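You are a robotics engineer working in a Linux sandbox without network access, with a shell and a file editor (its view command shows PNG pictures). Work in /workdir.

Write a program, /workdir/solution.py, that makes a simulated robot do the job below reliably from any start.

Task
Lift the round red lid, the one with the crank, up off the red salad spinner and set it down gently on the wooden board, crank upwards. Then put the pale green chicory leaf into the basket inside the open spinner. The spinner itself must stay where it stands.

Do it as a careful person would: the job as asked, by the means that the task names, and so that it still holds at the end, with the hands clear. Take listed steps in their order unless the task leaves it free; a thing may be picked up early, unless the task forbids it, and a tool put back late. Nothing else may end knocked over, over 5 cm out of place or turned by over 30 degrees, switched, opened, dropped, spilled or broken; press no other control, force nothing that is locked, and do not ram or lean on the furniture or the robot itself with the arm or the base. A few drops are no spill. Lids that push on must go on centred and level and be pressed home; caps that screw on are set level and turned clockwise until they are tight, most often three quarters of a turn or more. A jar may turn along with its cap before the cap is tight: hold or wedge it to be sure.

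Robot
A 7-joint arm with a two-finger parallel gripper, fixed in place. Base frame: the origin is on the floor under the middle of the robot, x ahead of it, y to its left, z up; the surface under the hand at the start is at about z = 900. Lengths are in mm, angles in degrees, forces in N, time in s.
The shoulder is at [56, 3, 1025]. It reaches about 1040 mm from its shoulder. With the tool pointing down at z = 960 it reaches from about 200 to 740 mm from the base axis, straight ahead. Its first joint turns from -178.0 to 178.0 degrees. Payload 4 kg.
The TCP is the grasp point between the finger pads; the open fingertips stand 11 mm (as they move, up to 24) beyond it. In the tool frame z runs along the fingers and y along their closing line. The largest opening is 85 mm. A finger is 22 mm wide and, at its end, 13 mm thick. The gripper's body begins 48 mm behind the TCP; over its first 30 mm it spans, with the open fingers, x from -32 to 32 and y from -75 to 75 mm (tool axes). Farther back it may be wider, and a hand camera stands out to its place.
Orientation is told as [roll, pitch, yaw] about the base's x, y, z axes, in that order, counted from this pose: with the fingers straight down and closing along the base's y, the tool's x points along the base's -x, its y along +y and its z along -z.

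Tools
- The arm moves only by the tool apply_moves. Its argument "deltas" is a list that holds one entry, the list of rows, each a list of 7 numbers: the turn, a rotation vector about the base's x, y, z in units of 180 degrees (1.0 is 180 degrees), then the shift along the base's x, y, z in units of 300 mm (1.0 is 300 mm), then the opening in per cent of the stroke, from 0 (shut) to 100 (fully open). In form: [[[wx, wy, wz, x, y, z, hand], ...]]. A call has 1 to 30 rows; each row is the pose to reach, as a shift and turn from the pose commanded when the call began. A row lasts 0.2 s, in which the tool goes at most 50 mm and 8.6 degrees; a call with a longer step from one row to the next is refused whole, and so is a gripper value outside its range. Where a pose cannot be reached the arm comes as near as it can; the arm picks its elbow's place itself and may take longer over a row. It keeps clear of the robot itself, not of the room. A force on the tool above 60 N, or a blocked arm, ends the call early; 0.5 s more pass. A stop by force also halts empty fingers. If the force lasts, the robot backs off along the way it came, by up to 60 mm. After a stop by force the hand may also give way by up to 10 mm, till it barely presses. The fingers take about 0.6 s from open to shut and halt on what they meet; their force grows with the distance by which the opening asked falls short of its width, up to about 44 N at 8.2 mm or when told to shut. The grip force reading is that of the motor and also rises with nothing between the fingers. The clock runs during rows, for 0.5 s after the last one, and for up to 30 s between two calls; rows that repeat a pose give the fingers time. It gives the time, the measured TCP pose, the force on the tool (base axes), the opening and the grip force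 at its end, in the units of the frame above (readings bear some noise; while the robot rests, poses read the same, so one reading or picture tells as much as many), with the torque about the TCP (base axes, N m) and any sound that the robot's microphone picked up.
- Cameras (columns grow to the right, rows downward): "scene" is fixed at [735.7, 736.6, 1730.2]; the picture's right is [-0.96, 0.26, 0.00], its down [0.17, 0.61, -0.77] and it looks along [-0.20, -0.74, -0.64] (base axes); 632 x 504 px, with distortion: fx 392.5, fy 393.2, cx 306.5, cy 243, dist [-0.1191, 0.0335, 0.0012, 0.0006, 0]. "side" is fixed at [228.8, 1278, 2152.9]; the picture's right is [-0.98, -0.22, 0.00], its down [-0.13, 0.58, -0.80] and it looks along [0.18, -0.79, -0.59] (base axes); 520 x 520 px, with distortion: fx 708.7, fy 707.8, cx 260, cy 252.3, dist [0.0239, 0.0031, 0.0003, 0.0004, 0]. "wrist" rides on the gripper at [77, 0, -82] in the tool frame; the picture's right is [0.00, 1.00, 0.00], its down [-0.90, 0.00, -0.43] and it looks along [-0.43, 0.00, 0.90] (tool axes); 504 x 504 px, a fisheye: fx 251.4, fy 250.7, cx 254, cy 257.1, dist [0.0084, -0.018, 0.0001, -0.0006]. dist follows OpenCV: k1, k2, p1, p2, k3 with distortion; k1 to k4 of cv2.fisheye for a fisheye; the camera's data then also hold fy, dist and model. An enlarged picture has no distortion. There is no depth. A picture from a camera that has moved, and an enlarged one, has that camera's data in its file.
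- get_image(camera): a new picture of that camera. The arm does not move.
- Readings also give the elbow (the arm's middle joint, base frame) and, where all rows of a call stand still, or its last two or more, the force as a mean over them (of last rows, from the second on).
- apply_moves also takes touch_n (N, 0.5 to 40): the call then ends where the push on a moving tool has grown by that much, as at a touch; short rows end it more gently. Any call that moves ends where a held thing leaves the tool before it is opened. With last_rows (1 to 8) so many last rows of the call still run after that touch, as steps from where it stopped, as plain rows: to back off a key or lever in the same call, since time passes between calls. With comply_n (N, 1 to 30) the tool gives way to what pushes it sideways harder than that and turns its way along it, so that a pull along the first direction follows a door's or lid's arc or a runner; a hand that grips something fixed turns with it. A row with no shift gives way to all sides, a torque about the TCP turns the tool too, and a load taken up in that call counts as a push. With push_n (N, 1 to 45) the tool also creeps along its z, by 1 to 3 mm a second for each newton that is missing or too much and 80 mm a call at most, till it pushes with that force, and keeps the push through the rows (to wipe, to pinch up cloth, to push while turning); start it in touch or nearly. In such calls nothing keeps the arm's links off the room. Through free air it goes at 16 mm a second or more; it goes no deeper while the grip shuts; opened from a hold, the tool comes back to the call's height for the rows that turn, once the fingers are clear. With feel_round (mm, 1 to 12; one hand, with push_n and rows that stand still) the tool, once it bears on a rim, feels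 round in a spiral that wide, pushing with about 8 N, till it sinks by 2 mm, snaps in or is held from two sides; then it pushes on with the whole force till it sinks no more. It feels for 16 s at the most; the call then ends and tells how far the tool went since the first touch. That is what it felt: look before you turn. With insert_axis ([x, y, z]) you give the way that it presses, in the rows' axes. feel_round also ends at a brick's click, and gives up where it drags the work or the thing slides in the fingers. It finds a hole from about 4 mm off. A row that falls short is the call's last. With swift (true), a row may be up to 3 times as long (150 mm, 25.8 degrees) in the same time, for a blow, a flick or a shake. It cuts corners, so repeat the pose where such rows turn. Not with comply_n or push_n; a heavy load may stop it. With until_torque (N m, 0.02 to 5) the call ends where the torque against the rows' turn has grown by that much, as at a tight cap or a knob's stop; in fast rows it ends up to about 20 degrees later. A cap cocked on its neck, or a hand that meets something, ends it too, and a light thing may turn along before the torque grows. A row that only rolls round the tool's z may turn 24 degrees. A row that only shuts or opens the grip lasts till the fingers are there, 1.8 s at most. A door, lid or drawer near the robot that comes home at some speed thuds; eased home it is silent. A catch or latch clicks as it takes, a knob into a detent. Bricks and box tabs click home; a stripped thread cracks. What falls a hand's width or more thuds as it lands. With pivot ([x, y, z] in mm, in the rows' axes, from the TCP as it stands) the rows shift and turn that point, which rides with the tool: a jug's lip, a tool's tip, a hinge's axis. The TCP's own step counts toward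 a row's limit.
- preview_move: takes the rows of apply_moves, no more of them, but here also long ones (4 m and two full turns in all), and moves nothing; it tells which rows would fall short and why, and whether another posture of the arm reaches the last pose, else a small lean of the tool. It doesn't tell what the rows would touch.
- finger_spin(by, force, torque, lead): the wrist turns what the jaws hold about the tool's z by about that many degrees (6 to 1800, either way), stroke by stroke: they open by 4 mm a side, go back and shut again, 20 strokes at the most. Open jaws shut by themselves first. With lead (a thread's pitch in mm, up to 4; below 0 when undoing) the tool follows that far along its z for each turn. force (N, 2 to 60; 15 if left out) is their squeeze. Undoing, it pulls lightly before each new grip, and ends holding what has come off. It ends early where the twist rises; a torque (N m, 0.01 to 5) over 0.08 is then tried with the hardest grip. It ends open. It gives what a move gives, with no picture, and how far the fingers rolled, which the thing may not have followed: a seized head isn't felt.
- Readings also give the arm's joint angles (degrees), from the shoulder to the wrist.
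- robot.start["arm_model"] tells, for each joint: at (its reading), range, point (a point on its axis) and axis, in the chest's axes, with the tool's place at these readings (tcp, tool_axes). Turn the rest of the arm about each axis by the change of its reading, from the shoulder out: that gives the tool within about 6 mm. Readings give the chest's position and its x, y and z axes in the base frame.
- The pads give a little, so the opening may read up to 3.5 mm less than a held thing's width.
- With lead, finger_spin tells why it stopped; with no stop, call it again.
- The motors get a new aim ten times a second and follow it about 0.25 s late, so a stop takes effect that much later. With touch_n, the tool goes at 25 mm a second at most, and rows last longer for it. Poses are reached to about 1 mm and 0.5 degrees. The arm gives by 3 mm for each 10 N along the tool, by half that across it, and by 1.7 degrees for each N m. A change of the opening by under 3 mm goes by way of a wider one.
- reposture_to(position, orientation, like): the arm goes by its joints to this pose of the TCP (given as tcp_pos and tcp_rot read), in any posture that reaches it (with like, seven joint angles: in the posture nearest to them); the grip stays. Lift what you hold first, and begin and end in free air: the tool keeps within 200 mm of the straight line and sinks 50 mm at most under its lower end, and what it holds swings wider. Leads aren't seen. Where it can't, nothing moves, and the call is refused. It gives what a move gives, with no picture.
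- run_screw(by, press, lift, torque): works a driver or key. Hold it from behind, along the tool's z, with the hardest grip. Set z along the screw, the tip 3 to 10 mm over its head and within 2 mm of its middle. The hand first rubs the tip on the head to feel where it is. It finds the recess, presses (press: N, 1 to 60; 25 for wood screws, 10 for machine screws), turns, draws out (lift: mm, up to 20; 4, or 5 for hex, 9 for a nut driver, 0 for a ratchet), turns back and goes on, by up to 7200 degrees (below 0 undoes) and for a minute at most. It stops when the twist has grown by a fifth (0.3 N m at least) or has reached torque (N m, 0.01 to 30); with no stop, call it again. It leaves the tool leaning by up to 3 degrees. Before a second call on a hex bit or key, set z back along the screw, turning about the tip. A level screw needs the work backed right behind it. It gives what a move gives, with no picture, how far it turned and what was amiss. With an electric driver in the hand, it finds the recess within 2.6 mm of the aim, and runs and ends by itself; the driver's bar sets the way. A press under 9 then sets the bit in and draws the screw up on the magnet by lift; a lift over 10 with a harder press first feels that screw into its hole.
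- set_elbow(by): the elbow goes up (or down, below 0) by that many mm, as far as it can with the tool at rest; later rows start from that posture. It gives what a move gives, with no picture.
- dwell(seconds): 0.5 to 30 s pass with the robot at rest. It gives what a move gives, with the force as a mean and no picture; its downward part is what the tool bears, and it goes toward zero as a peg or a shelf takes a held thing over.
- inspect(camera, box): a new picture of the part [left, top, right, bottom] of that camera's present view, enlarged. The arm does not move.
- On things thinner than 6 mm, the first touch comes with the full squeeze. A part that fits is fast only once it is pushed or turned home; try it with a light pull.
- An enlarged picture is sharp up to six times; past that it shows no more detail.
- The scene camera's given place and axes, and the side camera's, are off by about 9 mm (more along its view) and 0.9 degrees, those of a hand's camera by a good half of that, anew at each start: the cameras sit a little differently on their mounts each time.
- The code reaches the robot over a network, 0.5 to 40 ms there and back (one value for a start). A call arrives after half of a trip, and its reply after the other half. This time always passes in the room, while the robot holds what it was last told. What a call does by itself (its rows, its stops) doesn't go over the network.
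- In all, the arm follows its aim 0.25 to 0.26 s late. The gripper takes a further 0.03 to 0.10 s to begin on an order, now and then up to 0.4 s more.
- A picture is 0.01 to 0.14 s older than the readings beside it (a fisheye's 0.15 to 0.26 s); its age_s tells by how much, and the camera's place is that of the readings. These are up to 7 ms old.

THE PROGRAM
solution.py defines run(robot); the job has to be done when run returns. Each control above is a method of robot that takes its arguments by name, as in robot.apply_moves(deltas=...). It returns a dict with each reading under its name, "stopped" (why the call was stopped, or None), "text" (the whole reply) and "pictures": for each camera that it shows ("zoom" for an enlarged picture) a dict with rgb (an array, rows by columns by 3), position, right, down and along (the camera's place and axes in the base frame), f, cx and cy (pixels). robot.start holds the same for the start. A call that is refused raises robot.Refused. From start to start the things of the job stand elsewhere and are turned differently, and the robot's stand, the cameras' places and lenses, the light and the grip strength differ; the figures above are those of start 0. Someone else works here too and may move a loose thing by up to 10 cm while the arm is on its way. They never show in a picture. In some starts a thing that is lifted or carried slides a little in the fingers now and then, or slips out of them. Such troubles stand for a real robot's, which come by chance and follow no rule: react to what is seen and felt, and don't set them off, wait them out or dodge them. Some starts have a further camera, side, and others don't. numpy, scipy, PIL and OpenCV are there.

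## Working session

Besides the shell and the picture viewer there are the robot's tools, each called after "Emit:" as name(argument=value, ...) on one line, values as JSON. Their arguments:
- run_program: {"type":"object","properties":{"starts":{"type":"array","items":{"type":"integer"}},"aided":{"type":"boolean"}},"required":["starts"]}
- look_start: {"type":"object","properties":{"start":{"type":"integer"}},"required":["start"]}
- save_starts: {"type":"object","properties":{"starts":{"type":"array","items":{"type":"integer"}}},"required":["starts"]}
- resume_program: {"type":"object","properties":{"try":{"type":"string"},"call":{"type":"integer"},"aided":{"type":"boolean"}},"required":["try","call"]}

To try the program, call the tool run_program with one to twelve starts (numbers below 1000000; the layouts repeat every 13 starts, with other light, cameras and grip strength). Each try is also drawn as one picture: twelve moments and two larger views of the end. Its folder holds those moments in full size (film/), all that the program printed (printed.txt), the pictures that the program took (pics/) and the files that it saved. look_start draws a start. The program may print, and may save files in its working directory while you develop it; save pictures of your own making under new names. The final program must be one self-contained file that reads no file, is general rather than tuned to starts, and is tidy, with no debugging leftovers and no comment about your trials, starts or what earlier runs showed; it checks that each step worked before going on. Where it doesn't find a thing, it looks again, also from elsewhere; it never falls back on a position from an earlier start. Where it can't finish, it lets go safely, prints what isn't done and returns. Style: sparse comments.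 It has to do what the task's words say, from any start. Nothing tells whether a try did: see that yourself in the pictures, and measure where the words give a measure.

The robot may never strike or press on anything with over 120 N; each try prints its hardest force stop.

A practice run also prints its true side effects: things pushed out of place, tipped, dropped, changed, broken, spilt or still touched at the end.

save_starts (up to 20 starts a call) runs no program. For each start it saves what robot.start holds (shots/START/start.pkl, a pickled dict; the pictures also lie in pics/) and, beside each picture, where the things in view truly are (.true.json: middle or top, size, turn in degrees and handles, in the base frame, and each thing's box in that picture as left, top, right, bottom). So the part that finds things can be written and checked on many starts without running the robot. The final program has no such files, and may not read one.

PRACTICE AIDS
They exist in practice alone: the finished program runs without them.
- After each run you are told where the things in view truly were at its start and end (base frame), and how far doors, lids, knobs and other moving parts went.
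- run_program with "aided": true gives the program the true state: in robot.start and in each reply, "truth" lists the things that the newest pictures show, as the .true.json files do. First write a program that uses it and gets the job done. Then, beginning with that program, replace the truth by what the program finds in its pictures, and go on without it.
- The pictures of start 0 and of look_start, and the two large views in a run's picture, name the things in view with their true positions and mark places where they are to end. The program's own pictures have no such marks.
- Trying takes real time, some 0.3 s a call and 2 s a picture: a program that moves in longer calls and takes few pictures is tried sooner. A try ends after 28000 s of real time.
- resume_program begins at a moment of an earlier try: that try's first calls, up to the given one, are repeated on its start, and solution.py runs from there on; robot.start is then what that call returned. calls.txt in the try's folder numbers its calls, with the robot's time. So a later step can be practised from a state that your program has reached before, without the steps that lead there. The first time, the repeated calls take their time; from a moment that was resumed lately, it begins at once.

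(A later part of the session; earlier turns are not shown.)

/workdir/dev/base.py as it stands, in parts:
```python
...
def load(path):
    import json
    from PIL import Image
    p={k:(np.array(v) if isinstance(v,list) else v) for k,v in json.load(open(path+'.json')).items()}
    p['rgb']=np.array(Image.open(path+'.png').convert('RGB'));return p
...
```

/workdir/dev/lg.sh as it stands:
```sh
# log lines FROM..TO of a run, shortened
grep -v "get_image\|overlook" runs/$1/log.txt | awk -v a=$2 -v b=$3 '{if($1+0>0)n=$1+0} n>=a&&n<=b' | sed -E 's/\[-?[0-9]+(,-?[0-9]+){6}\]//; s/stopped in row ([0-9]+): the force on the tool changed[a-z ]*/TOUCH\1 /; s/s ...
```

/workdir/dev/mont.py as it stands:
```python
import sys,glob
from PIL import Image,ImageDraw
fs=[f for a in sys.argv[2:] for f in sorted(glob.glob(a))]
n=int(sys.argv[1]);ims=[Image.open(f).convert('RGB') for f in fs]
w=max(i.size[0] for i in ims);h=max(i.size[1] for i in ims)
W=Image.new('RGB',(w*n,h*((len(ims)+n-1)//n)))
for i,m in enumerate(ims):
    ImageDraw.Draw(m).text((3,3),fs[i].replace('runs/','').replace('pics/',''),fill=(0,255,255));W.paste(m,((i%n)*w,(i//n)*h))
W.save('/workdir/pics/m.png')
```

Emit:
run_program(starts=[3,12,13,14,15,16,17,18], aided=true)

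```text
start 3: the program ran to its end; ended at 138 s after 70 calls; force stops 0; side effects: none; picture: runs/029_start3/film.png
truly, at the start (base frame, mm): spinner lid middle [776.0, -299.0, 1183.0], turned -141.0 degrees; board top [668.0, 166.0, 922.0], turned -135.0 degrees; chicory leaf middle [466.0, 28.0, 907.0], turned -135.0 degrees; flat slicer frame middle [378.0, -204.0, 917.0], turned -94.0 degrees; spiral slicer frame middle [534.0, -200.0, 980.0], turned -90.0 degrees; slicer crank middle [529.0, -269.0, 1004.0], turned to 0.0 degrees (shut 0.0, open 360.0); slicer carriage middle [529.0, -271.0, 951.0], slid to 0.0 (shut 0.0, open 95.0); left stacking bar middle [249.0, -354.0, 988.0], turned to -0.0 degrees (shut 0.0, open 175.0); black tamper middle [198.0, -346.0, 1055.0], turned -135.0 degrees; narrow plating ring middle [167.0, -290.0, 929.0], turned -135.0 degrees; shallow pull-out bin middle [480.0, -76.0, 748.0], slid to 0.0 (shut 0.0, open 220.0); wooden board middle [668.0, 166.0, 911.0], turned -135.0 degrees; steel pudding mould middle [116.0, -331.0, 935.0], turned -135.0 degrees; piping nozzle middle [116.0, -331.0, 929.0], turned -135.0 degrees; red nozzle case middle [184.0, -393.0, 943.0], turned -135.0 degrees; deep pull-out bin middle [569.0, 12.0, 736.0], slid to 0.0 (shut 0.0, open 220.0)
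truly, at the end (base frame, mm): spinner lid middle [663.0, 184.0, 965.0], turned -109.0 degrees; board top [668.0, 166.0, 922.0], turned -135.0 degrees; chicory leaf middle [768.0, -309.0, 931.0], turned 166.0 degrees; slicer crank middle [529.0, -269.0, 1004.0], turned to 0.0 degrees (shut 0.0, open 360.0); spiral slicer frame middle [534.0, -200.0, 980.0], turned -90.0 degrees
truly, parts that move: slicer crank turns from 0 (shut) to 360 (open) degrees: 0 at the start, 0 to 0 on the way, 0 at the end; slicer carriage slides from 0 (shut) to 95 (open) mm: 0 at the start, 0 to 0 on the way, 0 at the end; left stacking bar turns from 0 (shut) to 175 (open) degrees: -0 at the start, -0 to -0 on the way, -0 at the end; shallow pull-out bin slides from 0 (shut) to 220 (open) mm: 0 at the start, 0 to 0 on the way, 0 at the end; deep pull-out bin slides from 0 (shut) to 220 (open) mm: 0 at the start, 0 to 0 on the way, 0 at the end; spinner crank turns from 0 (shut) to 360 (open) degrees: -0 at the start, -0 to 1.1 on the way, 1 at the end; mill crank turns from 0 (shut) to 360 (open) degrees: -0 at the start, -0 to -0 on the way, -0 at the end; short tweezers leg turns from 0 (shut) to 6 (open) degrees: -0 at the start, -0 to -0 on the way, -0 at the end
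Done.

start 12: the program ran to its end; ended at 233 s after 117 calls; force stops 0; side effects: none; picture: runs/029_start12/film.png
truly, at the start (base frame, mm): spinner lid middle [740.0, -264.0, 1183.0], turned -141.0 degrees; board top [632.0, 201.0, 922.0], turned -135.0 degrees; chicory leaf middle [431.0, 63.0, 907.0], turned -135.0 degrees; flat slicer frame middle [343.0, -168.0, 917.0], turned -94.0 degrees; spiral slicer frame middle [499.0, -164.0, 980.0], turned -90.0 degrees; slicer crank middle [494.0, -234.0, 1004.0], turned to 0.0 degrees (shut 0.0, open 360.0); slicer carriage middle [494.0, -235.0, 951.0], slid to 0.0 (shut 0.0, open 95.0); left stacking bar middle [214.0, -319.0, 988.0], turned to -0.0 degrees (shut 0.0, open 175.0); black tamper middle [162.0, -311.0, 1055.0], turned -135.0 degrees; narrow plating ring middle [132.0, -255.0, 929.0], turned -135.0 degrees; shallow pull-out bin middle [444.0, -41.0, 748.0], slid to 0.0 (shut 0.0, open 220.0); wooden board middle [632.0, 201.0, 911.0], turned -135.0 degrees; deep pull-out bin middle [534.0, 48.0, 736.0], slid to 0.0 (shut 0.0, open 220.0); red nozzle case middle [149.0, -357.0, 943.0], turned -135.0 degrees; steel pudding mould middle [81.0, -296.0, 935.0], turned -135.0 degrees; piping nozzle middle [81.0, -296.0, 929.0], turned -135.0 degrees
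truly, at the end (base frame, mm): spinner lid middle [638.0, 221.0, 965.0], turned -104.0 degrees; board top [632.0, 201.0, 922.0], turned -135.0 degrees; chicory leaf middle [751.0, -251.0, 931.0], turned -19.0 degrees; slicer crank middle [494.0, -234.0, 1004.0], turned to 0.0 degrees (shut 0.0, open 360.0); spiral slicer frame middle [499.0, -164.0, 980.0], turned -90.0 degrees; slicer carriage middle [494.0, -235.0, 951.0], slid to 0.0 (shut 0.0, open 95.0)
truly, parts that move: slicer crank turns from 0 (shut) to 360 (open) degrees: 0 at the start, 0 to 0 on the way, 0 at the end; slicer carriage slides from 0 (shut) to 95 (open) mm: 0 at the start, 0 to 0 on the way, 0 at the end; left stacking bar turns from 0 (shut) to 175 (open) degrees: -0 at the start, -0 to -0 on the way, -0 at the end; shallow pull-out bin slides from 0 (shut) to 220 (open) mm: 0 at the start, 0 to 0 on the way, 0 at the end; deep pull-out bin slides from 0 (shut) to 220 (open) mm: 0 at the start, 0 to 0 on the way, 0 at the end; spinner crank turns from 0 (shut) to 360 (open) degrees: -0 at the start, -0.1 to 0.5 on the way, 0.4 at the end; mill crank turns from 0 (shut) to 360 (open) degrees: -0 at the start, -0 to -0 on the way, -0 at the end; short tweezers leg turns from 0 (shut) to 6 (open) degrees: -0 at the start, -0 to -0 on the way, -0 at the end
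move_lid: the thing slipped out of the fingers
move_leaf: the fingers have no good hold on the leaf
Done.

start 13: the program ran to its end; ended at 143 s after 70 calls; force stops 0; side effects: none; picture: runs/029_start13/film.png
truly, at the start (base frame, mm): spinner lid middle [776.0, -299.0, 1183.0], turned -141.0 degrees; board top [668.0, 166.0, 922.0], turned -135.0 degrees; chicory leaf middle [466.0, 28.0, 907.0], turned -135.0 degrees; flat slicer frame middle [378.0, -204.0, 917.0], turned -94.0 degrees; spiral slicer frame middle [534.0, -200.0, 980.0], turned -90.0 degrees; slicer crank middle [529.0, -269.0, 1004.0], turned to 0.0 degrees (shut 0.0, open 360.0); slicer carriage middle [529.0, -271.0, 951.0], slid to 0.0 (shut 0.0, open 95.0); left stacking bar middle [249.0, -354.0, 988.0], turned to -0.0 degrees (shut 0.0, open 175.0); black tamper middle [198.0, -346.0, 1055.0], turned -135.0 degrees; narrow plating ring middle [167.0, -290.0, 929.0], turned -135.0 degrees; shallow pull-out bin middle [480.0, -76.0, 748.0], slid to 0.0 (shut 0.0, open 220.0); wooden board middle [668.0, 166.0, 911.0], turned -135.0 degrees; steel pudding mould middle [116.0, -331.0, 935.0], turned -135.0 degrees; piping nozzle middle [116.0, -331.0, 929.0], turned -135.0 degrees; red nozzle case middle [184.0, -393.0, 943.0], turned -135.0 degrees; deep pull-out bin middle [569.0, 12.0, 736.0], slid to 0.0 (shut 0.0, open 220.0)
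truly, at the end (base frame, mm): spinner lid middle [668.0, 182.0, 965.0], turned -114.0 degrees; board top [668.0, 166.0, 922.0], turned -135.0 degrees; chicory leaf middle [773.0, -286.0, 931.0], turned 154.0 degrees; slicer crank middle [529.0, -269.0, 1004.0], turned to 0.0 degrees (shut 0.0, open 360.0); spiral slicer frame middle [534.0, -200.0, 980.0], turned -90.0 degrees
truly, parts that move: slicer crank turns from 0 (shut) to 360 (open) degrees: 0 at the start, 0 to 0 on the way, 0 at the end; slicer carriage slides from 0 (shut) to 95 (open) mm: 0 at the start, 0 to 0 on the way, 0 at the end; left stacking bar turns from 0 (shut) to 175 (open) degrees: -0 at the start, -0 to -0 on the way, -0 at the end; shallow pull-out bin slides from 0 (shut) to 220 (open) mm: 0 at the start, 0 to 0 on the way, 0 at the end; deep pull-out bin slides from 0 (shut) to 220 (open) mm: 0 at the start, 0 to 0 on the way, 0 at the end; spinner crank turns from 0 (shut) to 360 (open) degrees: -0 at the start, -0.6 to 0.1 on the way, -0.5 at the end; mill crank turns from 0 (shut) to 360 (open) degrees: -0 at the start, -0 to -0 on the way, -0 at the end; utensil drawer slides from 0 (shut) to 380 (open) mm: 0 at the start, 0 to 0 on the way, 0 at the end
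Done.

start 14: the program ran to its end; ended at 138 s after 70 calls; force stops 0; side effects: none; picture: runs/029_start14/film.png
truly, at the start (base frame, mm): spinner lid middle [705.0, -299.0, 1183.0], turned -141.0 degrees; board top [597.0, 166.0, 922.0], turned -135.0 degrees; chicory leaf middle [395.0, 28.0, 907.0], turned -135.0 degrees; spiral slicer frame middle [463.0, -200.0, 980.0], turned -90.0 degrees; slicer crank middle [458.0, -269.0, 1004.0], turned to 0.0 degrees (shut 0.0, open 360.0); slicer carriage middle [458.0, -271.0, 951.0], slid to 0.0 (shut 0.0, open 95.0); flat slicer frame middle [307.0, -204.0, 917.0], turned -94.0 degrees; handled box grater middle [785.0, -117.0, 1003.0], turned 153.0 degrees; salad spinner middle [706.0, -298.0, 1031.0], turned -135.0 degrees; wooden board middle [597.0, 166.0, 911.0], turned -135.0 degrees; worn spatula middle [830.0, -105.0, 995.0], turned -28.0 degrees; spinner crank middle [799.0, -269.0, 1263.0], turned to -0.0 degrees (shut 0.0, open 360.0); black scoop middle [798.0, -56.0, 980.0], turned -24.0 degrees; shallow pull-out bin middle [409.0, -76.0, 748.0], slid to 0.0 (shut 0.0, open 220.0); deep pull-out bin middle [498.0, 12.0, 736.0], slid to 0.0 (shut 0.0, open 220.0); cream spatula middle [863.0, -115.0, 961.0], turned -26.0 degrees
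truly, at the end (base frame, mm): spinner lid middle [596.0, 183.0, 965.0], turned -113.0 degrees; board top [597.0, 166.0, 922.0], turned -135.0 degrees; chicory leaf middle [688.0, -303.0, 931.0], turned 157.0 degrees; slicer crank middle [458.0, -269.0, 1004.0], turned to 0.0 degrees (shut 0.0, open 360.0); spinner crank middle [665.0, 253.0, 1045.0], turned to -0.8 degrees (shut 0.0, open 360.0); spiral slicer frame middle [463.0, -200.0, 980.0], turned -90.0 degrees
truly, parts that move: slicer crank turns from 0 (shut) to 360 (open) degrees: 0 at the start, 0 to 0 on the way, 0 at the end; slicer carriage slides from 0 (shut) to 95 (open) mm: 0 at the start, 0 to 0 on the way, 0 at the end; spinner crank turns from 0 (shut) to 360 (open) degrees: -0 at the start, -1.2 to 0.1 on the way, -0.8 at the end; shallow pull-out bin slides from 0 (shut) to 220 (open) mm: 0 at the start, 0 to 0 on the way, 0 at the end; deep pull-out bin slides from 0 (shut) to 220 (open) mm: 0 at the start, 0 to 0 on the way, 0 at the end; mill crank turns from 0 (shut) to 360 (open) degrees: -0 at the start, -0 to -0 on the way, -0 at the end; short tweezers leg turns from 0 (shut) to 6 (open) degrees: -0 at the start, -0 to -0 on the way, -0 at the end; utensil drawer slides from 0 (shut) to 380 (open) mm: 0 at the start, 0 to 0 on the way, 0 at the end
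Done.

start 15: the program ran to its end; ended at 135 s after 70 calls; force stops 0; side effects: none; picture: runs/029_start15/film.png
truly, at the start (base frame, mm): spinner lid middle [740.0, -264.0, 1183.0], turned -141.0 degrees; board top [632.0, 201.0, 922.0], turned -135.0 degrees; chicory leaf middle [431.0, 63.0, 907.0], turned -135.0 degrees; flat slicer frame middle [343.0, -168.0, 917.0], turned -94.0 degrees; spiral slicer frame middle [499.0, -164.0, 980.0], turned -90.0 degrees; slicer crank middle [494.0, -234.0, 1004.0], turned to 0.0 degrees (shut 0.0, open 360.0); slicer carriage middle [494.0, -235.0, 951.0], slid to 0.0 (shut 0.0, open 95.0); left stacking bar middle [214.0, -319.0, 988.0], turned to -0.0 degrees (shut 0.0, open 175.0); black tamper middle [162.0, -311.0, 1055.0], turned -135.0 degrees; narrow plating ring middle [132.0, -255.0, 929.0], turned -135.0 degrees; shallow pull-out bin middle [444.0, -41.0, 748.0], slid to 0.0 (shut 0.0, open 220.0); wooden board middle [632.0, 201.0, 911.0], turned -135.0 degrees; deep pull-out bin middle [534.0, 48.0, 736.0], slid to 0.0 (shut 0.0, open 220.0); red nozzle case middle [149.0, -357.0, 943.0], turned -135.0 degrees; steel pudding mould middle [81.0, -296.0, 935.0], turned -135.0 degrees; piping nozzle middle [81.0, -296.0, 929.0], turned -135.0 degrees
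truly, at the end (base frame, mm): spinner lid middle [634.0, 219.0, 965.0], turned -111.0 degrees; board top [632.0, 201.0, 922.0], turned -135.0 degrees; chicory leaf middle [731.0, -247.0, 931.0], turned 163.0 degrees; slicer crank middle [494.0, -234.0, 1004.0], turned to 0.0 degrees (shut 0.0, open 360.0); spiral slicer frame middle [499.0, -164.0, 980.0], turned -90.0 degrees; slicer carriage middle [494.0, -235.0, 951.0], slid to 0.0 (shut 0.0, open 95.0)
truly, parts that move: slicer crank turns from 0 (shut) to 360 (open) degrees: 0 at the start, 0 to 0 on the way, 0 at the end; slicer carriage slides from 0 (shut) to 95 (open) mm: 0 at the start, 0 to 0 on the way, 0 at the end; left stacking bar turns from 0 (shut) to 175 (open) degrees: -0 at the start, -0 to -0 on the way, -0 at the end; shallow pull-out bin slides from 0 (shut) to 220 (open) mm: 0 at the start, 0 to 0 on the way, 0 at the end; deep pull-out bin slides from 0 (shut) to 220 (open) mm: 0 at the start, 0 to 0 on the way, 0 at the end; spinner crank turns from 0 (shut) to 360 (open) degrees: -0 at the start, -0.1 to 1.3 on the way, 1.3 at the end; mill crank turns from 0 (shut) to 360 (open) degrees: -0 at the start, -0 to -0 on the way, -0 at the end; short tweezers leg turns from 0 (shut) to 6 (open) degrees: -0 at the start, -0 to -0 on the way, -0 at the end
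Done.

start 16: the program ran to its end; ended at 148 s after 70 calls; force stops 0; side effects: none; picture: runs/029_start16/film.png
truly, at the start (base frame, mm): spinner lid middle [776.0, -299.0, 1183.0], turned -141.0 degrees; board top [668.0, 166.0, 922.0], turned -135.0 degrees; chicory leaf middle [466.0, 28.0, 907.0], turned -135.0 degrees; flat slicer frame middle [378.0, -204.0, 917.0], turned -94.0 degrees; spiral slicer frame middle [534.0, -200.0, 980.0], turned -90.0 degrees; slicer crank middle [529.0, -269.0, 1004.0], turned to 0.0 degrees (shut 0.0, open 360.0); slicer carriage middle [529.0, -271.0, 951.0], slid to 0.0 (shut 0.0, open 95.0); left stacking bar middle [249.0, -354.0, 988.0], turned to -0.0 degrees (shut 0.0, open 175.0); black tamper middle [198.0, -346.0, 1055.0], turned -135.0 degrees; narrow plating ring middle [167.0, -290.0, 929.0], turned -135.0 degrees; shallow pull-out bin middle [480.0, -76.0, 748.0], slid to 0.0 (shut 0.0, open 220.0); wooden board middle [668.0, 166.0, 911.0], turned -135.0 degrees; steel pudding mould middle [116.0, -331.0, 935.0], turned -135.0 degrees; piping nozzle middle [116.0, -331.0, 929.0], turned -135.0 degrees; red nozzle case middle [184.0, -393.0, 943.0], turned -135.0 degrees; deep pull-out bin middle [569.0, 12.0, 736.0], slid to 0.0 (shut 0.0, open 220.0)
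truly, at the end (base frame, mm): spinner lid middle [664.0, 186.0, 965.0], turned -110.0 degrees; board top [668.0, 166.0, 922.0], turned -135.0 degrees; chicory leaf middle [760.0, -306.0, 931.0], turned 163.0 degrees; slicer crank middle [529.0, -269.0, 1004.0], turned to 0.0 degrees (shut 0.0, open 360.0); spiral slicer frame middle [534.0, -200.0, 980.0], turned -90.0 degrees
truly, parts that move: slicer crank turns from 0 (shut) to 360 (open) degrees: 0 at the start, 0 to 0 on the way, 0 at the end; slicer carriage slides from 0 (shut) to 95 (open) mm: 0 at the start, 0 to 0 on the way, 0 at the end; left stacking bar turns from 0 (shut) to 175 (open) degrees: -0 at the start, -0 to -0 on the way, -0 at the end; shallow pull-out bin slides from 0 (shut) to 220 (open) mm: 0 at the start, 0 to 0 on the way, 0 at the end; deep pull-out bin slides from 0 (shut) to 220 (open) mm: 0 at the start, 0 to 0 on the way, 0 at the end; spinner crank turns from 0 (shut) to 360 (open) degrees: -0 at the start, -0.3 to 2.1 on the way, 2.1 at the end; mill crank turns from 0 (shut) to 360 (open) degrees: -0 at the start, -0 to -0 on the way, -0 at the end; short tweezers leg turns from 0 (shut) to 6 (open) degrees: -0 at the start, -0 to -0 on the way, -0 at the end
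Done.

start 17: the program ran to its end; ended at 173 s after 86 calls; force stops 0; side effects: none; picture: runs/029_start17/film.png
truly, at the start (base frame, mm): spinner lid middle [705.0, -299.0, 1183.0], turned -141.0 degrees; board top [597.0, 166.0, 922.0], turned -135.0 degrees; chicory leaf middle [395.0, 28.0, 907.0], turned -135.0 degrees; spiral slicer frame middle [463.0, -200.0, 980.0], turned -90.0 degrees; slicer crank middle [458.0, -269.0, 1004.0], turned to 0.0 degrees (shut 0.0, open 360.0); slicer carriage middle [458.0, -271.0, 951.0], slid to 0.0 (shut 0.0, open 95.0); flat slicer frame middle [307.0, -204.0, 917.0], turned -94.0 degrees; handled box grater middle [785.0, -117.0, 1003.0], turned 153.0 degrees; salad spinner middle [706.0, -298.0, 1031.0], turned -135.0 degrees; wooden board middle [597.0, 166.0, 911.0], turned -135.0 degrees; worn spatula middle [830.0, -105.0, 995.0], turned -28.0 degrees; spinner crank middle [799.0, -269.0, 1263.0], turned to -0.0 degrees (shut 0.0, open 360.0); black scoop middle [798.0, -56.0, 980.0], turned -24.0 degrees; shallow pull-out bin middle [409.0, -76.0, 748.0], slid to 0.0 (shut 0.0, open 220.0); deep pull-out bin middle [498.0, 12.0, 736.0], slid to 0.0 (shut 0.0, open 220.0); cream spatula middle [863.0, -115.0, 961.0], turned -26.0 degrees
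truly, at the end (base frame, mm): spinner lid middle [602.0, 187.0, 965.0], turned -107.0 degrees; board top [597.0, 166.0, 922.0], turned -135.0 degrees; chicory leaf middle [702.0, -309.0, 931.0], turned -21.0 degrees; slicer crank middle [458.0, -269.0, 1004.0], turned to 0.0 degrees (shut 0.0, open 360.0); spinner crank middle [660.0, 266.0, 1045.0], turned to 1.9 degrees (shut 0.0, open 360.0); spiral slicer frame middle [463.0, -200.0, 980.0], turned -90.0 degrees
truly, parts that move: slicer crank turns from 0 (shut) to 360 (open) degrees: 0 at the start, 0 to 0 on the way, 0 at the end; slicer carriage slides from 0 (shut) to 95 (open) mm: 0 at the start, 0 to 0 on the way, 0 at the end; spinner crank turns from 0 (shut) to 360 (open) degrees: -0 at the start, -0.1 to 2.4 on the way, 1.9 at the end; shallow pull-out bin slides from 0 (shut) to 220 (open) mm: 0 at the start, 0 to 0 on the way, 0 at the end; deep pull-out bin slides from 0 (shut) to 220 (open) mm: 0 at the start, 0 to 0 on the way, 0 at the end; mill crank turns from 0 (shut) to 360 (open) degrees: -0 at the start, -0 to -0 on the way, -0 at the end; short tweezers leg turns from 0 (shut) to 6 (open) degrees: -0 at the start, -0 to -0 on the way, -0 at the end; utensil drawer slides from 0 (shut) to 380 (open) mm: 0 at the start, 0 to 0 on the way, 0 at the end
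move_lid: the thing slipped out of the fingers
Done.

start 18: the program ran to its end; ended at 141 s after 70 calls; force stops 0; side effects: none; picture: runs/029_start18/film.png
truly, at the start (base frame, mm): spinner lid middle [740.0, -264.0, 1183.0], turned -141.0 degrees; board top [632.0, 201.0, 922.0], turned -135.0 degrees; chicory leaf middle [431.0, 63.0, 907.0], turned -135.0 degrees; flat slicer frame middle [343.0, -168.0, 917.0], turned -94.0 degrees; spiral slicer frame middle [499.0, -164.0, 980.0], turned -90.0 degrees; slicer crank middle [494.0, -234.0, 1004.0], turned to 0.0 degrees (shut 0.0, open 360.0); slicer carriage middle [494.0, -235.0, 951.0], slid to 0.0 (shut 0.0, open 95.0); left stacking bar middle [214.0, -319.0, 988.0], turned to -0.0 degrees (shut 0.0, open 175.0); black tamper middle [162.0, -311.0, 1055.0], turned -135.0 degrees; narrow plating ring middle [132.0, -255.0, 929.0], turned -135.0 degrees; shallow pull-out bin middle [444.0, -41.0, 748.0], slid to 0.0 (shut 0.0, open 220.0); wooden board middle [632.0, 201.0, 911.0], turned -135.0 degrees; deep pull-out bin middle [534.0, 48.0, 736.0], slid to 0.0 (shut 0.0, open 220.0); red nozzle case middle [149.0, -357.0, 943.0], turned -135.0 degrees; steel pudding mould middle [81.0, -296.0, 935.0], turned -135.0 degrees; piping nozzle middle [81.0, -296.0, 929.0], turned -135.0 degrees
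truly, at the end (base frame, mm): spinner lid middle [634.0, 214.0, 965.0], turned -110.0 degrees; board top [632.0, 201.0, 922.0], turned -135.0 degrees; chicory leaf middle [716.0, -269.0, 931.0], turned 167.0 degrees; slicer crank middle [494.0, -234.0, 1004.0], turned to 0.0 degrees (shut 0.0, open 360.0); spiral slicer frame middle [499.0, -164.0, 980.0], turned -90.0 degrees; slicer carriage middle [494.0, -235.0, 951.0], slid to 0.0 (shut 0.0, open 95.0)
truly, parts that move: slicer crank turns from 0 (shut) to 360 (open) degrees: 0 at the start, 0 to 0 on the way, 0 at the end; slicer carriage slides from 0 (shut) to 95 (open) mm: 0 at the start, 0 to 0 on the way, 0 at the end; left stacking bar turns from 0 (shut) to 175 (open) degrees: -0 at the start, -0 to -0 on the way, -0 at the end; shallow pull-out bin slides from 0 (shut) to 220 (open) mm: 0 at the start, 0 to 0 on the way, 0 at the end; deep pull-out bin slides from 0 (shut) to 220 (open) mm: 0 at the start, 0 to 0 on the way, 0 at the end; spinner crank turns from 0 (shut) to 360 (open) degrees: -0 at the start, -0.7 to 0.1 on the way, -0.6 at the end; mill crank turns from 0 (shut) to 360 (open) degrees: -0 at the start, -0 to -0 on the way, -0 at the end; short tweezers leg turns from 0 (shut) to 6 (open) degrees: -0 at the start, -0 to -0 on the way, -0 at the end
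Done.
```

```bash
cd /workdir; sh dev/lg.sh 029_start12 14 42 | cut -c1-140; echo; sh dev/lg.sh 029_start17 14 42 | cut -c1-140
```

```text
14 grip_lid 26.9 [671.8,-278.1,1302.3] Fz 0.02 gap 85.3 0.0 
 > find_lid [740.1 -262.8 1223. ] h17 s1.39 [-0.4 -0.2] err [0.1 1.2 1. ]
16 set_gap<grip_lid 28.5 [671.8,-278.0,1302.2] Fz 0.05 gap 55.1 0.0 
17 approach<grip_lid 33.1 [731.7,-264.6,1248.9] Fz 0.04 gap 55.1 0.1 rel [8.3 0.6 -65.9] t0
18 grip_lid 36.1 [731.3,-264.5,1236.8] Fz 1.1 gap 55.1 0.2 TOUCH12 [8.7 0.5 -53.8] t0
 > find_board [632.6 180. 922. ] h45 s0.97 err [0.6 -21. 0. ]
20 set_gap<grip_lid 37.6 [730.8,-265.8,1237.8] Fz 2.07 gap 33.8 21.4 rel [9.2 1.8 -54.8] t0
21 shift<grip_lid 39.3 [731.2,-264.4,1247.9] Fz -7.52 gap 33.8 21.6 rel [8.8 2.4 -54.9] t0
22 move_lid 41.2 [710.6,-161.3,1300.8] Fz 1.7 gap 0.0 16.4 LOST7 
23 let_go 42.3 [709.9,-166.1,1301.1] Fz 0.11 gap 0.0 16.0 
24 shift<leave 43.8 [700.6,-168.4,1342.6] Fz 0.23 gap 0.0 16.6 
25 rise<leave 45.0 [700.6,-168.5,1342.4] Fz 0.12 gap 0.0 16.4 
26 rise<leave 46.7 [603.3,-143.8,1343.1] Fz 0.07 gap 0.0 15.8 
27 set_gap<leave<let_go 48.5 [603.3,-143.8,1343.1] Fz 0.07 gap 85.1 0.1 
28 view_lid<grip_lid 50.4 [618.9,-220.3,1373.0] Fz 0.19 gap 85.1 0.0 
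 > find_lid [736.4 -263. 1223.1] h18 s1.89 [-0.8 0.3] err [0.4 0. 1.1]
30 grip_lid 53.5 [668.4,-279.5,1302.8] Fz 0.06 gap 85.1 0.0 
 > find_lid [735.7 -262.1 1223. ] h18 s1.42 [-0.4 -0.2] err [-0.3 0.9 1. ]
32 set_gap<grip_lid 55.1 [668.4,-279.4,1302.6] Fz -0.04 gap 55.2 0.1 
33 approach<grip_lid 59.6 [725.7,-267.8,1250.0] Fz -0.27 gap 55.2 0.0 rel [10.3 4.8 -67. ] t0
34 grip_lid 62.5 [726.5,-269.3,1236.9] Fz 0.9 gap 55.2 0.1 TOUCH12 [9.5 6.3 -53.9] t0
 > find_board [632.7 180.1 922. ] h45 s0.92 err [0.7 -20.9 0. ]
36 set_gap<grip_lid 64.6 [726.4,-267.8,1237.8] Fz 1.86 gap 33.1 22.1 rel [12.6 1.8 -54.8] t0
37 shift<grip_lid 66.4 [726.4,-267.9,1246.2] Fz -8.04 gap 33.1 22.1 rel [11.6 1.9 -55.2] t0
38 move_lid 71.7 [627.8,214.5,1058.7] Fz -8.39 gap 33.0 21.0 rel [4.2 4.5 -66.7] t8
 > find_board [633.2 180.1 922. ] h45 s0.39 err [1.2 -20.9 0. ]
40 shift 74.3 [628.2,212.6,1032.0] Fz -4.3 gap 33.0 21.3 TOUCH9 [9.8 8.4 -67. ] t0
41 shift<bear_down 75.5 [627.9,212.6,1032.0] Fz -1.78 gap 33.0 21.5 rel [10.1 8.4 -67. ] t0
42 shift<bear_down 76.6 [627.8,212.6,1032.0] Fz 3.22 gap 33.0 21.7 rel [10.2 8.4 -67. ] t0

14 grip_lid 28.8 [638.5,-312.4,1300.6] Fz 0.29 gap 84.9 0.1 
 > find_lid [704.2 -297.5 1223.1] h17 s1.36 [0.1 -0.6] err [-0.8 1.5 1.1]
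16 set_gap<grip_lid 30.5 [638.6,-312.3,1300.4] Fz -0.05 gap 55.0 0.0 
17 approach<grip_lid 35.0 [694.6,-299.4,1251.2] Fz 0.0 gap 55.0 0.1 rel [10.4 0.4 -68.2] t0
18 grip_lid 37.7 [695.2,-299.4,1237.1] Fz 0.3 gap 55.0 0.0 TOUCH11 [9.8 0.4 -54.1] t0
 > find_board [610.5 177.8 922. ] h45 s1.00 err [13.5 11.8 0. ]
20 set_gap<grip_lid 39.4 [695.0,-300.4,1237.8] Fz 1.72 gap 33.4 35.6 rel [10. 1.4 -54.8] t0
21 shift<grip_lid 41.1 [695.6,-300.0,1248.4] Fz -7.19 gap 33.4 35.1 rel [9.4 2. -55.4] t0
22 move_lid 43.3 [662.2,-141.5,1302.3] Fz 0.6 gap 0.1 25.9 LOST8 
23 let_go 44.3 [661.7,-148.4,1300.5] Fz 0.13 gap 0.1 26.5 
24 shift<leave 45.8 [652.0,-151.8,1342.7] Fz 0.34 gap 0.1 25.8 
25 rise<leave 46.9 [652.0,-151.9,1342.6] Fz -0.01 gap 0.1 26.5 
26 rise<leave 48.5 [603.3,-138.8,1342.9] Fz -0.01 gap 0.1 26.4 
27 set_gap<leave<let_go 50.2 [603.3,-138.9,1342.8] Fz -0.05 gap 85.2 0.0 
28 view_lid<grip_lid 52.3 [585.6,-250.1,1372.0] Fz 0.13 gap 85.2 0.2 
 > find_lid [702.5 -296.8 1222.4] h19 s1.81 [-0.8 -0.2] err [0.5 0.2 0.4]
30 grip_lid 55.1 [634.9,-319.0,1299.5] Fz -0.03 gap 85.2 0.1 
 > find_lid [701. -295.6 1223.8] h18 s1.39 [-0. -0.6] err [-1. 1.4 1.8]
32 set_gap<grip_lid 56.7 [634.9,-318.9,1299.4] Fz 0.0 gap 55.3 0.1 
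33 approach<grip_lid 61.2 [691.9,-304.7,1248.9] Fz 0.29 gap 55.3 0.1 rel [10.1 7.7 -65.9] t0
34 grip_lid 63.8 [692.1,-304.7,1237.5] Fz 0.7 gap 55.3 0.0 TOUCH11 [9.9 7.7 -54.5] t0
 > find_board [610.6 177.9 922. ] h45 s1.00 err [13.6 11.9 0. ]
36 set_gap<grip_lid 65.5 [691.8,-303.8,1238.1] Fz 1.86 gap 33.7 35.3 rel [12.2 2.8 -55.1] t0
37 shift<grip_lid 67.4 [692.2,-304.1,1248.0] Fz -7.57 gap 33.7 35.4 rel [11.8 3.1 -56. ] t0
38 move_lid 72.6 [590.9,179.6,1059.2] Fz -8.2 gap 33.1 36.1 rel [4.1 3.4 -62.2] t8
 > find_board [609.2 176.2 922. ] h45 s0.36 err [12.2 10.2 0. ]
40 shift 75.4 [593.0,178.9,1027.7] Fz -4.2 gap 33.1 35.5 TOUCH10 [10. 8.1 -62.7] t0
41 shift<bear_down 76.5 [592.5,179.2,1027.9] Fz -1.61 gap 33.1 35.9 rel [9.5 7.8 -62.9] t0
42 shift<bear_down 77.7 [592.5,179.2,1027.8] Fz 1.71 gap 33.1 35.8 rel [9.5 7.8 -62.8] t0
```

View /workdir/runs/029_start12/film.png

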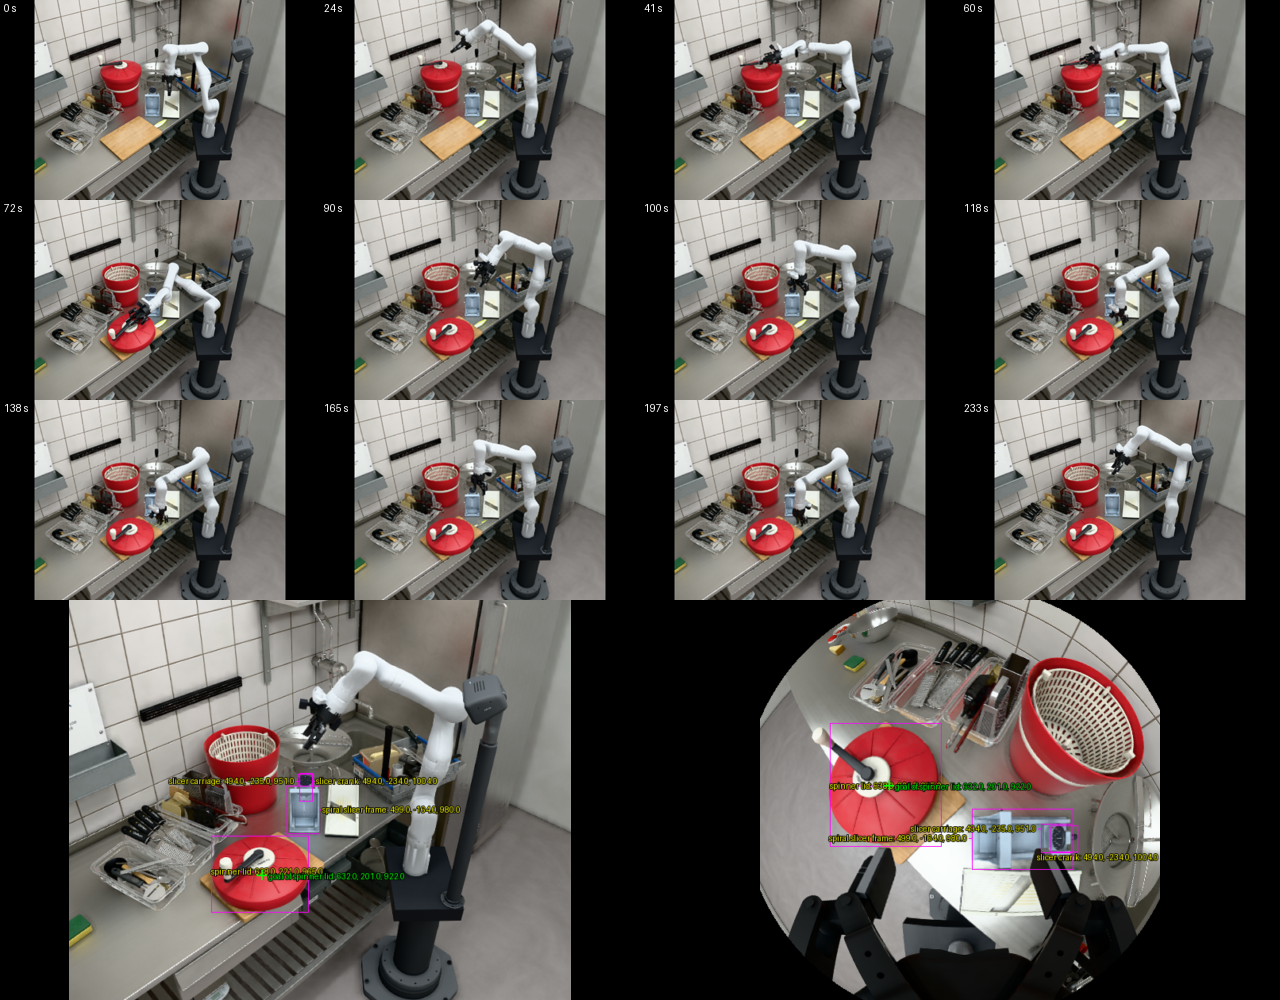

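```bash
cd /workdir; ls runs/029_start12/pics | head -40; for r in runs/02[1-9]_start*; do [ -f $r/log.txt ] && echo $r $(grep -E "^[0-9]+ (shift<grip_lid|shift<move_lid)" $r/log.txt | grep -o "rel \[[^]]*\]" | sed -E 's/.* (-?[0-9.]+) *\]/\1/' | tr '\n' ' ') $(grep -c "left the" $r/log.txt); done
```

```text
000_scene.json
000_scene.png
000_side.json
000_side.png
000_wrist.json
000_wrist.png
007_wrist.json
007_wrist.png
008_wrist.json
008_wrist.png
009_wrist.json
009_wrist.png
010_scene.json
010_scene.png
011_side.json
011_side.png
012_wrist.json
012_wrist.png
015_wrist.json
015_wrist.png
017_wrist.json
017_wrist.png
022_scene.json
022_scene.png
034_wrist.json
034_wrist.png
037_wrist.json
037_wrist.png
042_scene.json
042_scene.png
047_scene.json
047_scene.png
061_wrist.json
061_wrist.png
062_scene.json
062_scene.png
065_wrist.json
065_wrist.png
070_wrist.json
070_wrist.png
runs/021_start3 -54.9 -54.9 1
runs/021_start8 -55. -54.4 2
runs/021_start9 -55.3 -55.1 -55.1 2
runs/022_start9 1
runs/023_start5 3
runs/024_start5 0
runs/025_start5 0
runs/026_start5 4
runs/027_start10 -54.5 -57.5 0
runs/027_start3 -55. -64.4 0
runs/027_start8 -54.7 -54.8 0
runs/027_start9 -55.3 -55.7 -60.3 1
runs/028_start3 1
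runs/029_start12 -54.9 -55.2 -67. 4
runs/029_start13 -55.3 -55.3 0
runs/029_start14 -55.6 -54.9 0
runs/029_start15 -54.5 -54.5 0
runs/029_start16 -55.4 -59.2 0
runs/029_start17 -55.4 -56. -62.7 1
runs/029_start18 -55.2 -54.7 0
runs/029_start3 -59.1 -64. 0
```

```bash
cd /workdir; python3 dev/mont.py 3 runs/029_start12/pics/015_wrist.png runs/029_start12/pics/017_wrist.png runs/029_start12/pics/042_scene.png; python3 -c "
import json
for t in json.load(open('shots/0/pics/000_scene.true.json')) if False else []: pass
"; ls shots/0 shots/0/pics; grep -n "lid\|crank" -A0 shots/0/pics/000_scene.true.json | head
```

```text
shots/0:
pics
start.pkl

shots/0/pics:
000_scene.json
000_scene.png
000_scene.true.json
000_side.json
000_side.png
000_side.true.json
000_wrist.json
000_wrist.png
000_wrist.true.json
1:{"time_s": 0.0, "things": [{"name": "spinner lid", "centre": [776.0, -299.0, 1183.0], "size": [326.0, 326.0, 86.0], "yaw": -141.0, "tilt": 0, "foot_top_z": [1140.0, 1226.0], "box": [140, 145, 254, 214]}, {"name": "board", "top": [668.0, 166.0, 922.0], "size": [331.0, 225.0], "yaw": -135.0}, {"name": "chicory leaf", "centre": [466.0, 28.0, 907.0], "size": [120.0, 40.0, 13.0], "yaw": -135.0, "tilt": 1, "foot_top_z": [899.0, 914.0], "box": [317, 281, 340, 309]}, {"name": "flat slicer frame", "centre": [378.0, -204.0, 917.0], "size": [337.0, 128.0, 34.0], "yaw": -94.0, "tilt": 0, "foot_top_z": [900.0, 934.0], "box": [306, 203, 368, 279]}, {"name": "spiral slicer frame", "centre": [534.0, -200.0, 980.0], "size": [275.0, 125.0, 161.0], "yaw": -90.0, "tilt": 0, "foot_top_z": [900.0, 1061.0], "box": [264, 216, 319, 283]}, {"name": "slicer crank", "centre": [529.0, -269.0, 1004.0], "handles": [[529.0, -312.0, 968.0]], "moves": "turns", "axis": [-0.01, -1.0, 0.0], "pivot": [529.0, -262.0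, 1018.0], "now": 0.0, "shut_open": [0.0, 360.0], "box": [276, 204, 294, 219]}, {"name": "slicer carriage", "centre": [529.0, -271.0, 951.0], "handles": [[529.0, -267.0, 970.0]], "moves": "slides", "axis": [0.01, 1.0, 0.0], "now": 0.0, "shut_open": [0.0, 95.0], "box": [273, 203, 295, 238]}, {"name": "left stacking bar", "centre": [249.0, -354.0, 988.0], "handles": [[250.0, -354.0, 988.0]], "moves": "turns", "axis": [0.53, -0.85, 0.0], "pivot": [220.0, -373.0, 987.0], "now": -0.0, "shut_open": [0.0, 175.0], "box": [326, 172, 392, 206]}, {"name": "black tamper", "centre": [198.0, -346.0, 1055.0], "size": [60.0, 58.0, 303.0], "yaw": -135.0, "tilt": 0, "foot_top_z": [904.0, 1207.0], "box": [370, 181, 375, 193]}, {"name": "narrow plating ring", "centre": [167.0, -290.0, 929.0], "size": [42.0, 42.0, 50.0], "yaw": -135.0, "tilt": 0, "foot_top_z": [904.0, 954.0]}, {"name": "shallow pull-out bin", "centre": [480.0, -76.0, 748.0], "handles": [[387.0, 16.0, 772.0]], "moves": "slides", "axis": [-0.71, 0.71, 0.0], "now": 0.0, "shut_open": [0.0, 220.0], "box": [342, 301, 360, 330]}, {"name": "wooden board", "centre": [668.0, 166.0, 911.0], "size": [360.0, 250.0, 22.0], "yaw": -135.0, "tilt": 0, "foot_top_z": [900.0, 922.0], "box": [184, 285, 346, 436]}, {"name": "steel pudding mould", "centre": [116.0, -331.0, 935.0], "size": [79.0, 79.0, 62.0], "yaw": -135.0, "tilt": 0, "foot_top_z": [904.0, 966.0], "box": [380, 188, 401, 202]}, {"name": "piping nozzle", "centre": [116.0, -331.0, 929.0], "size": [24.0, 24.0, 42.0], "yaw": -135.0, "tilt": 0, "foot_top_z": [908.0, 950.0]}, {"name": "deep pull-out bin", "centre": [569.0, 12.0, 736.0], "handles": [[476.0, 105.0, 772.0]], "moves": "slides", "axis": [-0.71, 0.71, 0.0], "now": 0.0, "shut_open": [0.0, 220.0], "box": [320, 330, 342, 366]}]}
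```

View /workdir/pics/m.png

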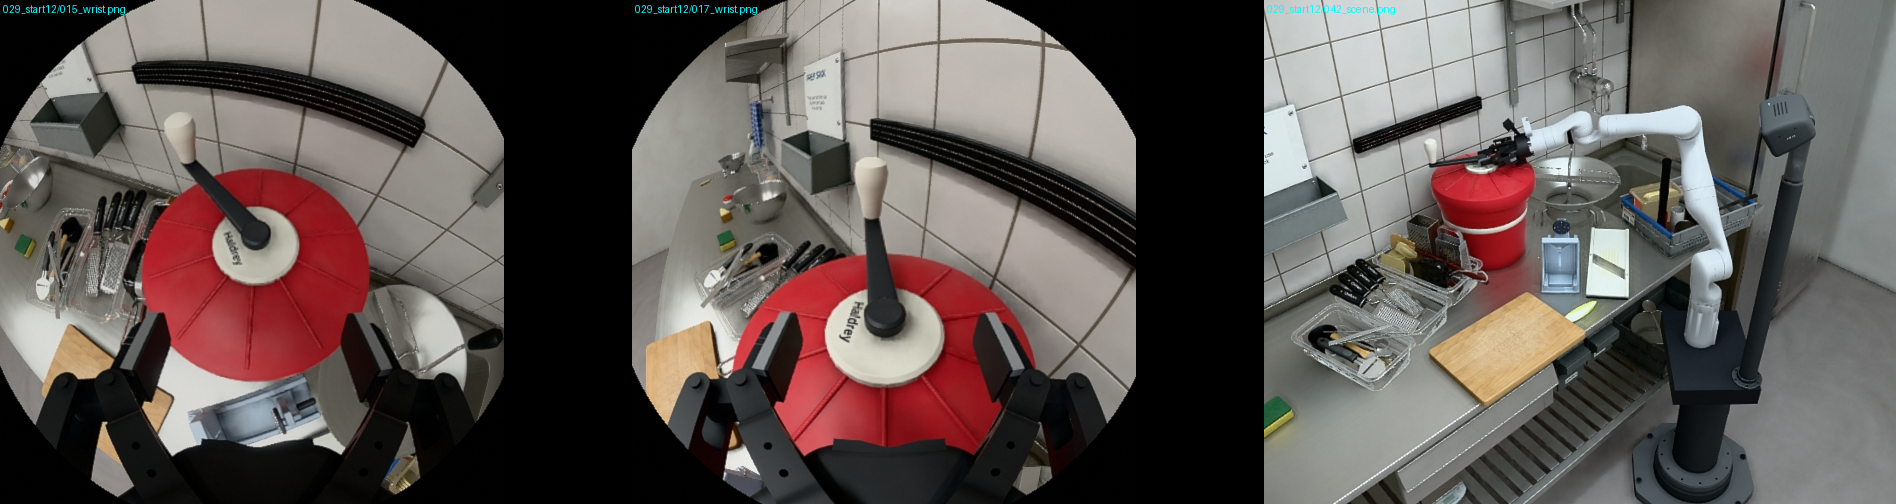

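```bash
cd /workdir; sh dev/lg.sh 029_start12 56 117 | grep -v "rise\|find_" | cut -c1-130 | awk 'NR>3' | head -50; for r in runs/029_start*; do echo $r; grep -E "^[0-9]+ (grip_leaf|carry_leaf|approach<move_leaf)" $r/log.txt | sed -E 's/.*gap ([0-9.]+).*(rel.*)/   \1 \2/' | tr '\n' ' '; echo; done
```

```text
61 approach 117.8 [436.5,71.1,937.9] Fz -0.07 gap 56.6 0.0 rel [-5.5 -8.1 -30.9] t1
62 straddle_leaf 121.3 [436.7,70.0,919.7] Fz 1.3 gap 56.6 0.0 TOUCH15 [-5.7 -7. -12.7] t1
64 pinch_leaf 124.0 [428.7,82.0,922.0] Fz 0.08 gap 56.6 0.0 rel [-2.7 -16. -15. ] t5
65 pinch_leaf 125.8 [437.7,73.6,922.3] Fz 0.41 gap 56.6 0.1 rel [-9.7 -9.6 -16.3] t24
66 set_gap<pinch_leaf 127.2 [437.7,73.6,922.3] Fz 0.18 gap 45.0 0.0 rel [-9.7 -9.6 -16.3] t24
67 pinch_leaf 128.3 [437.8,73.6,923.5] Fz 0.1 gap 45.0 0.0 rel [-9.8 -9.6 -17.5] t24
68 pinch_leaf 129.5 [437.7,73.4,922.2] Fz 0.06 gap 45.0 0.1 rel [-9.7 -9.4 -16.2] t24
69 set_gap<pinch_leaf 130.8 [437.7,73.6,922.7] Fz 1.25 gap 38.3 0.4 rel [-9.7 -9.6 -16.7] t24
70 set_gap<pinch_leaf 132.4 [438.1,72.7,925.6] Fz 5.94 gap 33.4 0.0 LOST3 [-8.1 -9.7 -19.6] t27
71 set_gap<pinch_leaf 133.5 [439.1,73.0,927.2] Fz 1.48 gap 29.2 2.4 rel [-9.1 -11. -21.2] t29
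72 set_gap<pinch_leaf 135.4 [439.6,73.1,930.2] Fz 6.14 gap 24.7 2.3 rel [-8.6 -11.1 -22.2] t35
73 set_gap<pinch_leaf 136.7 [439.8,72.3,932.6] Fz 10.24 gap 20.7 8.2 rel [-7.8 -11.3 -22.6] t39
74 set_gap<pinch_leaf 138.1 [440.7,72.2,935.6] Fz 14.19 gap 17.1 20.1 rel [-7.7 -11.2 -24.6] t45
75 grip_leaf 140.4 [440.5,71.2,952.0] Fz 0.0 gap 10.5 13.0 rel [-9.5 -10.2 -27. ] t66
76 let_go 141.4 [440.4,71.2,951.9] Fz -0.1 gap 10.5 12.9 rel [-9.4 -10.2 -26.9] t66
77 let_go 142.8 [441.9,71.4,943.9] Fz 0.4 gap 10.5 13.4 TOUCH4 [-8.9 -10.4 -26.9] t66
78 set_gap<leave<let_go 144.2 [440.9,71.3,944.1] Fz 0.09 gap 30.5 0.1 rel [-10.9 -8.3 -38.1] t28
79 retreat<leave 147.7 [436.7,72.0,1199.4] Fz 0.61 gap 30.5 0.0 
82 set_gap<leave<let_go 152.4 [436.1,72.6,1321.2] Fz -0.13 gap 84.8 0.0 
86 reach_for_leaf 165.3 [442.9,70.6,1201.7] Fz -0.2 gap 84.8 0.1 
87 approach 170.8 [442.2,70.8,1092.8] Fz 0.24 gap 84.8 0.0 
89 approach 176.8 [437.9,65.6,1002.9] Fz -0.06 gap 84.8 0.1 
91 set_gap<straddle_leaf 179.6 [438.0,65.7,1003.0] Fz -0.08 gap 56.0 0.1 
92 approach 183.2 [438.2,67.2,938.1] Fz -0.06 gap 56.0 0.1 rel [-8.2 -4.2 -32.1] t28
93 straddle_leaf 186.7 [438.2,66.6,919.8] Fz 0.6 gap 56.0 0.0 TOUCH15 [-8.2 -3.6 -13.8] t28
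95 pinch_leaf 189.4 [430.0,76.5,921.9] Fz -0.22 gap 56.0 0.0 rel [0. -13.5 -15.9] t28
96 pinch_leaf 191.1 [437.1,67.5,921.1] Fz -0.43 gap 56.0 0.2 rel [-7.1 -4.5 -15.1] t28
97 set_gap<pinch_leaf 192.5 [437.0,67.5,921.9] Fz 1.02 gap 45.4 0.9 rel [-7. -4.5 -15.9] t28
98 pinch_leaf 193.6 [436.9,67.6,922.0] Fz 0.36 gap 45.4 0.2 rel [-6.9 -4.6 -16. ] t28
99 set_gap<pinch_leaf 194.9 [436.7,68.2,922.8] Fz 1.93 gap 38.3 1.0 rel [-6.7 -5.2 -16.8] t28
100 set_gap<pinch_leaf 196.5 [438.0,66.6,923.3] Fz 5.93 gap 35.8 0.1 LOST3 [-7. -4.6 -17.3] t27
101 set_gap<pinch_leaf 197.9 [437.9,67.1,925.6] Fz 4.56 gap 30.8 6.6 rel [-5.9 -5.1 -18.6] t31
102 set_gap<pinch_leaf 199.2 [439.5,66.5,928.5] Fz 9.64 gap 24.8 3.8 rel [-6.5 -5.5 -17.5] t42
103 set_gap<pinch_leaf 201.0 [439.1,66.1,926.8] Fz 6.1 gap 17.4 0.7 LOST3 [-8.1 -4.1 -9.8] t65
104 set_gap<pinch_leaf 202.3 [439.7,66.2,927.2] Fz 0.02 gap 11.7 15.2 rel [-6.7 -5.2 -7.2] t92
105 grip_leaf 204.1 [440.3,66.1,942.8] Fz 0.09 gap 11.7 14.9 rel [-6.3 -5.1 -7.8] t92
106 carry_leaf 210.0 [700.5,-249.6,1244.3] Fz 0.44 gap 11.4 14.8 rel [8.5 -3.4 1.7] t92
108 move_leaf 213.4 [733.4,-261.6,1042.9] Fz 0.07 gap 11.4 14.9 rel [8.6 -2.4 2.1] t92
109 approach 217.2 [732.1,-261.3,973.7] Fz -0.04 gap 11.4 15.2 rel [8.9 -2.7 1.3] t92
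110 move_leaf 220.3 [731.9,-261.1,950.2] Fz 0.0 gap 11.4 14.7 TOUCH13 [8.1 -2.9 0.8] t92
111 set_gap 221.9 [732.0,-260.9,950.3] Fz 0.1 gap 55.6 0.0 rel [19. 6.9 -9.3] t131
112 retreat 226.0 [698.4,-247.1,1238.6] Fz 0.28 gap 55.6 0.1 
113 set_gap<leaf_in_basket 227.4 [698.4,-247.1,1238.6] Fz -0.26 gap 84.6 0.1 
114 leaf_in_basket 228.5 [698.4,-247.1,1238.6] Fz 0.01 gap 84.6 0.0 
 > leaf_down_in True
runs/029_start12
   10.5 rel [ -9.5 -10.2 -27. ] t66    11.7 rel [-6.3 -5.1 -7.8] t92    11.4 rel [ 8.5 -3.4  1.7] t92    11.4 rel [ 8.9 -2.7  1.3] t92 
runs/029_start13
   11.5 rel [-7.4 -7.3 -4.7] t92    11.5 rel [ -5.5   1.8 -10.8] t91    11.5 rel [-7.8  2.9 -7.7] t91 
runs/029_start14
   12.0 rel [ -9.6  -9.4 -13.2] t88    12.0 rel [ -4.8   2.9 -17.3] t87    12.0 rel [-10.2   5.2 -13.9] t88 
runs/029_start15
   11.7 rel [-8.9 -9.5 -4.7] t93    11.7 rel [-8.6  3.1 -9.7] t91    11.7 rel [-11.7   3.7  -6.3] t92 
runs/029_start16
   11.4 rel [-10.   -8.9  -5.3] t91    12.1 rel [-10.    5.1 -16.1] t88    12.1 rel [-13.7   6.3 -11.1] t88 
runs/029_start17
   11.1 rel [-4.9 -5.8 -5.7] t92    11.1 rel [ 7.1 -3.1  5.8] t92    11.1 rel [ 8.6 -3.   3.1] t92 
runs/029_start18
   11.7 rel [-8.9 -8.4 -5.8] t89    12.0 rel [-11.2   4.7 -15. ] t88    11.5 rel [-19.7   8.3 -11.8] t89 
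runs/029_start3
   13.3 rel [ -7.3  -7.6 -16.6] t75    12.7 rel [  1.5  -0.6 -21.1] t85    12.7 rel [ -4.3   2.9 -19.7] t85 
```

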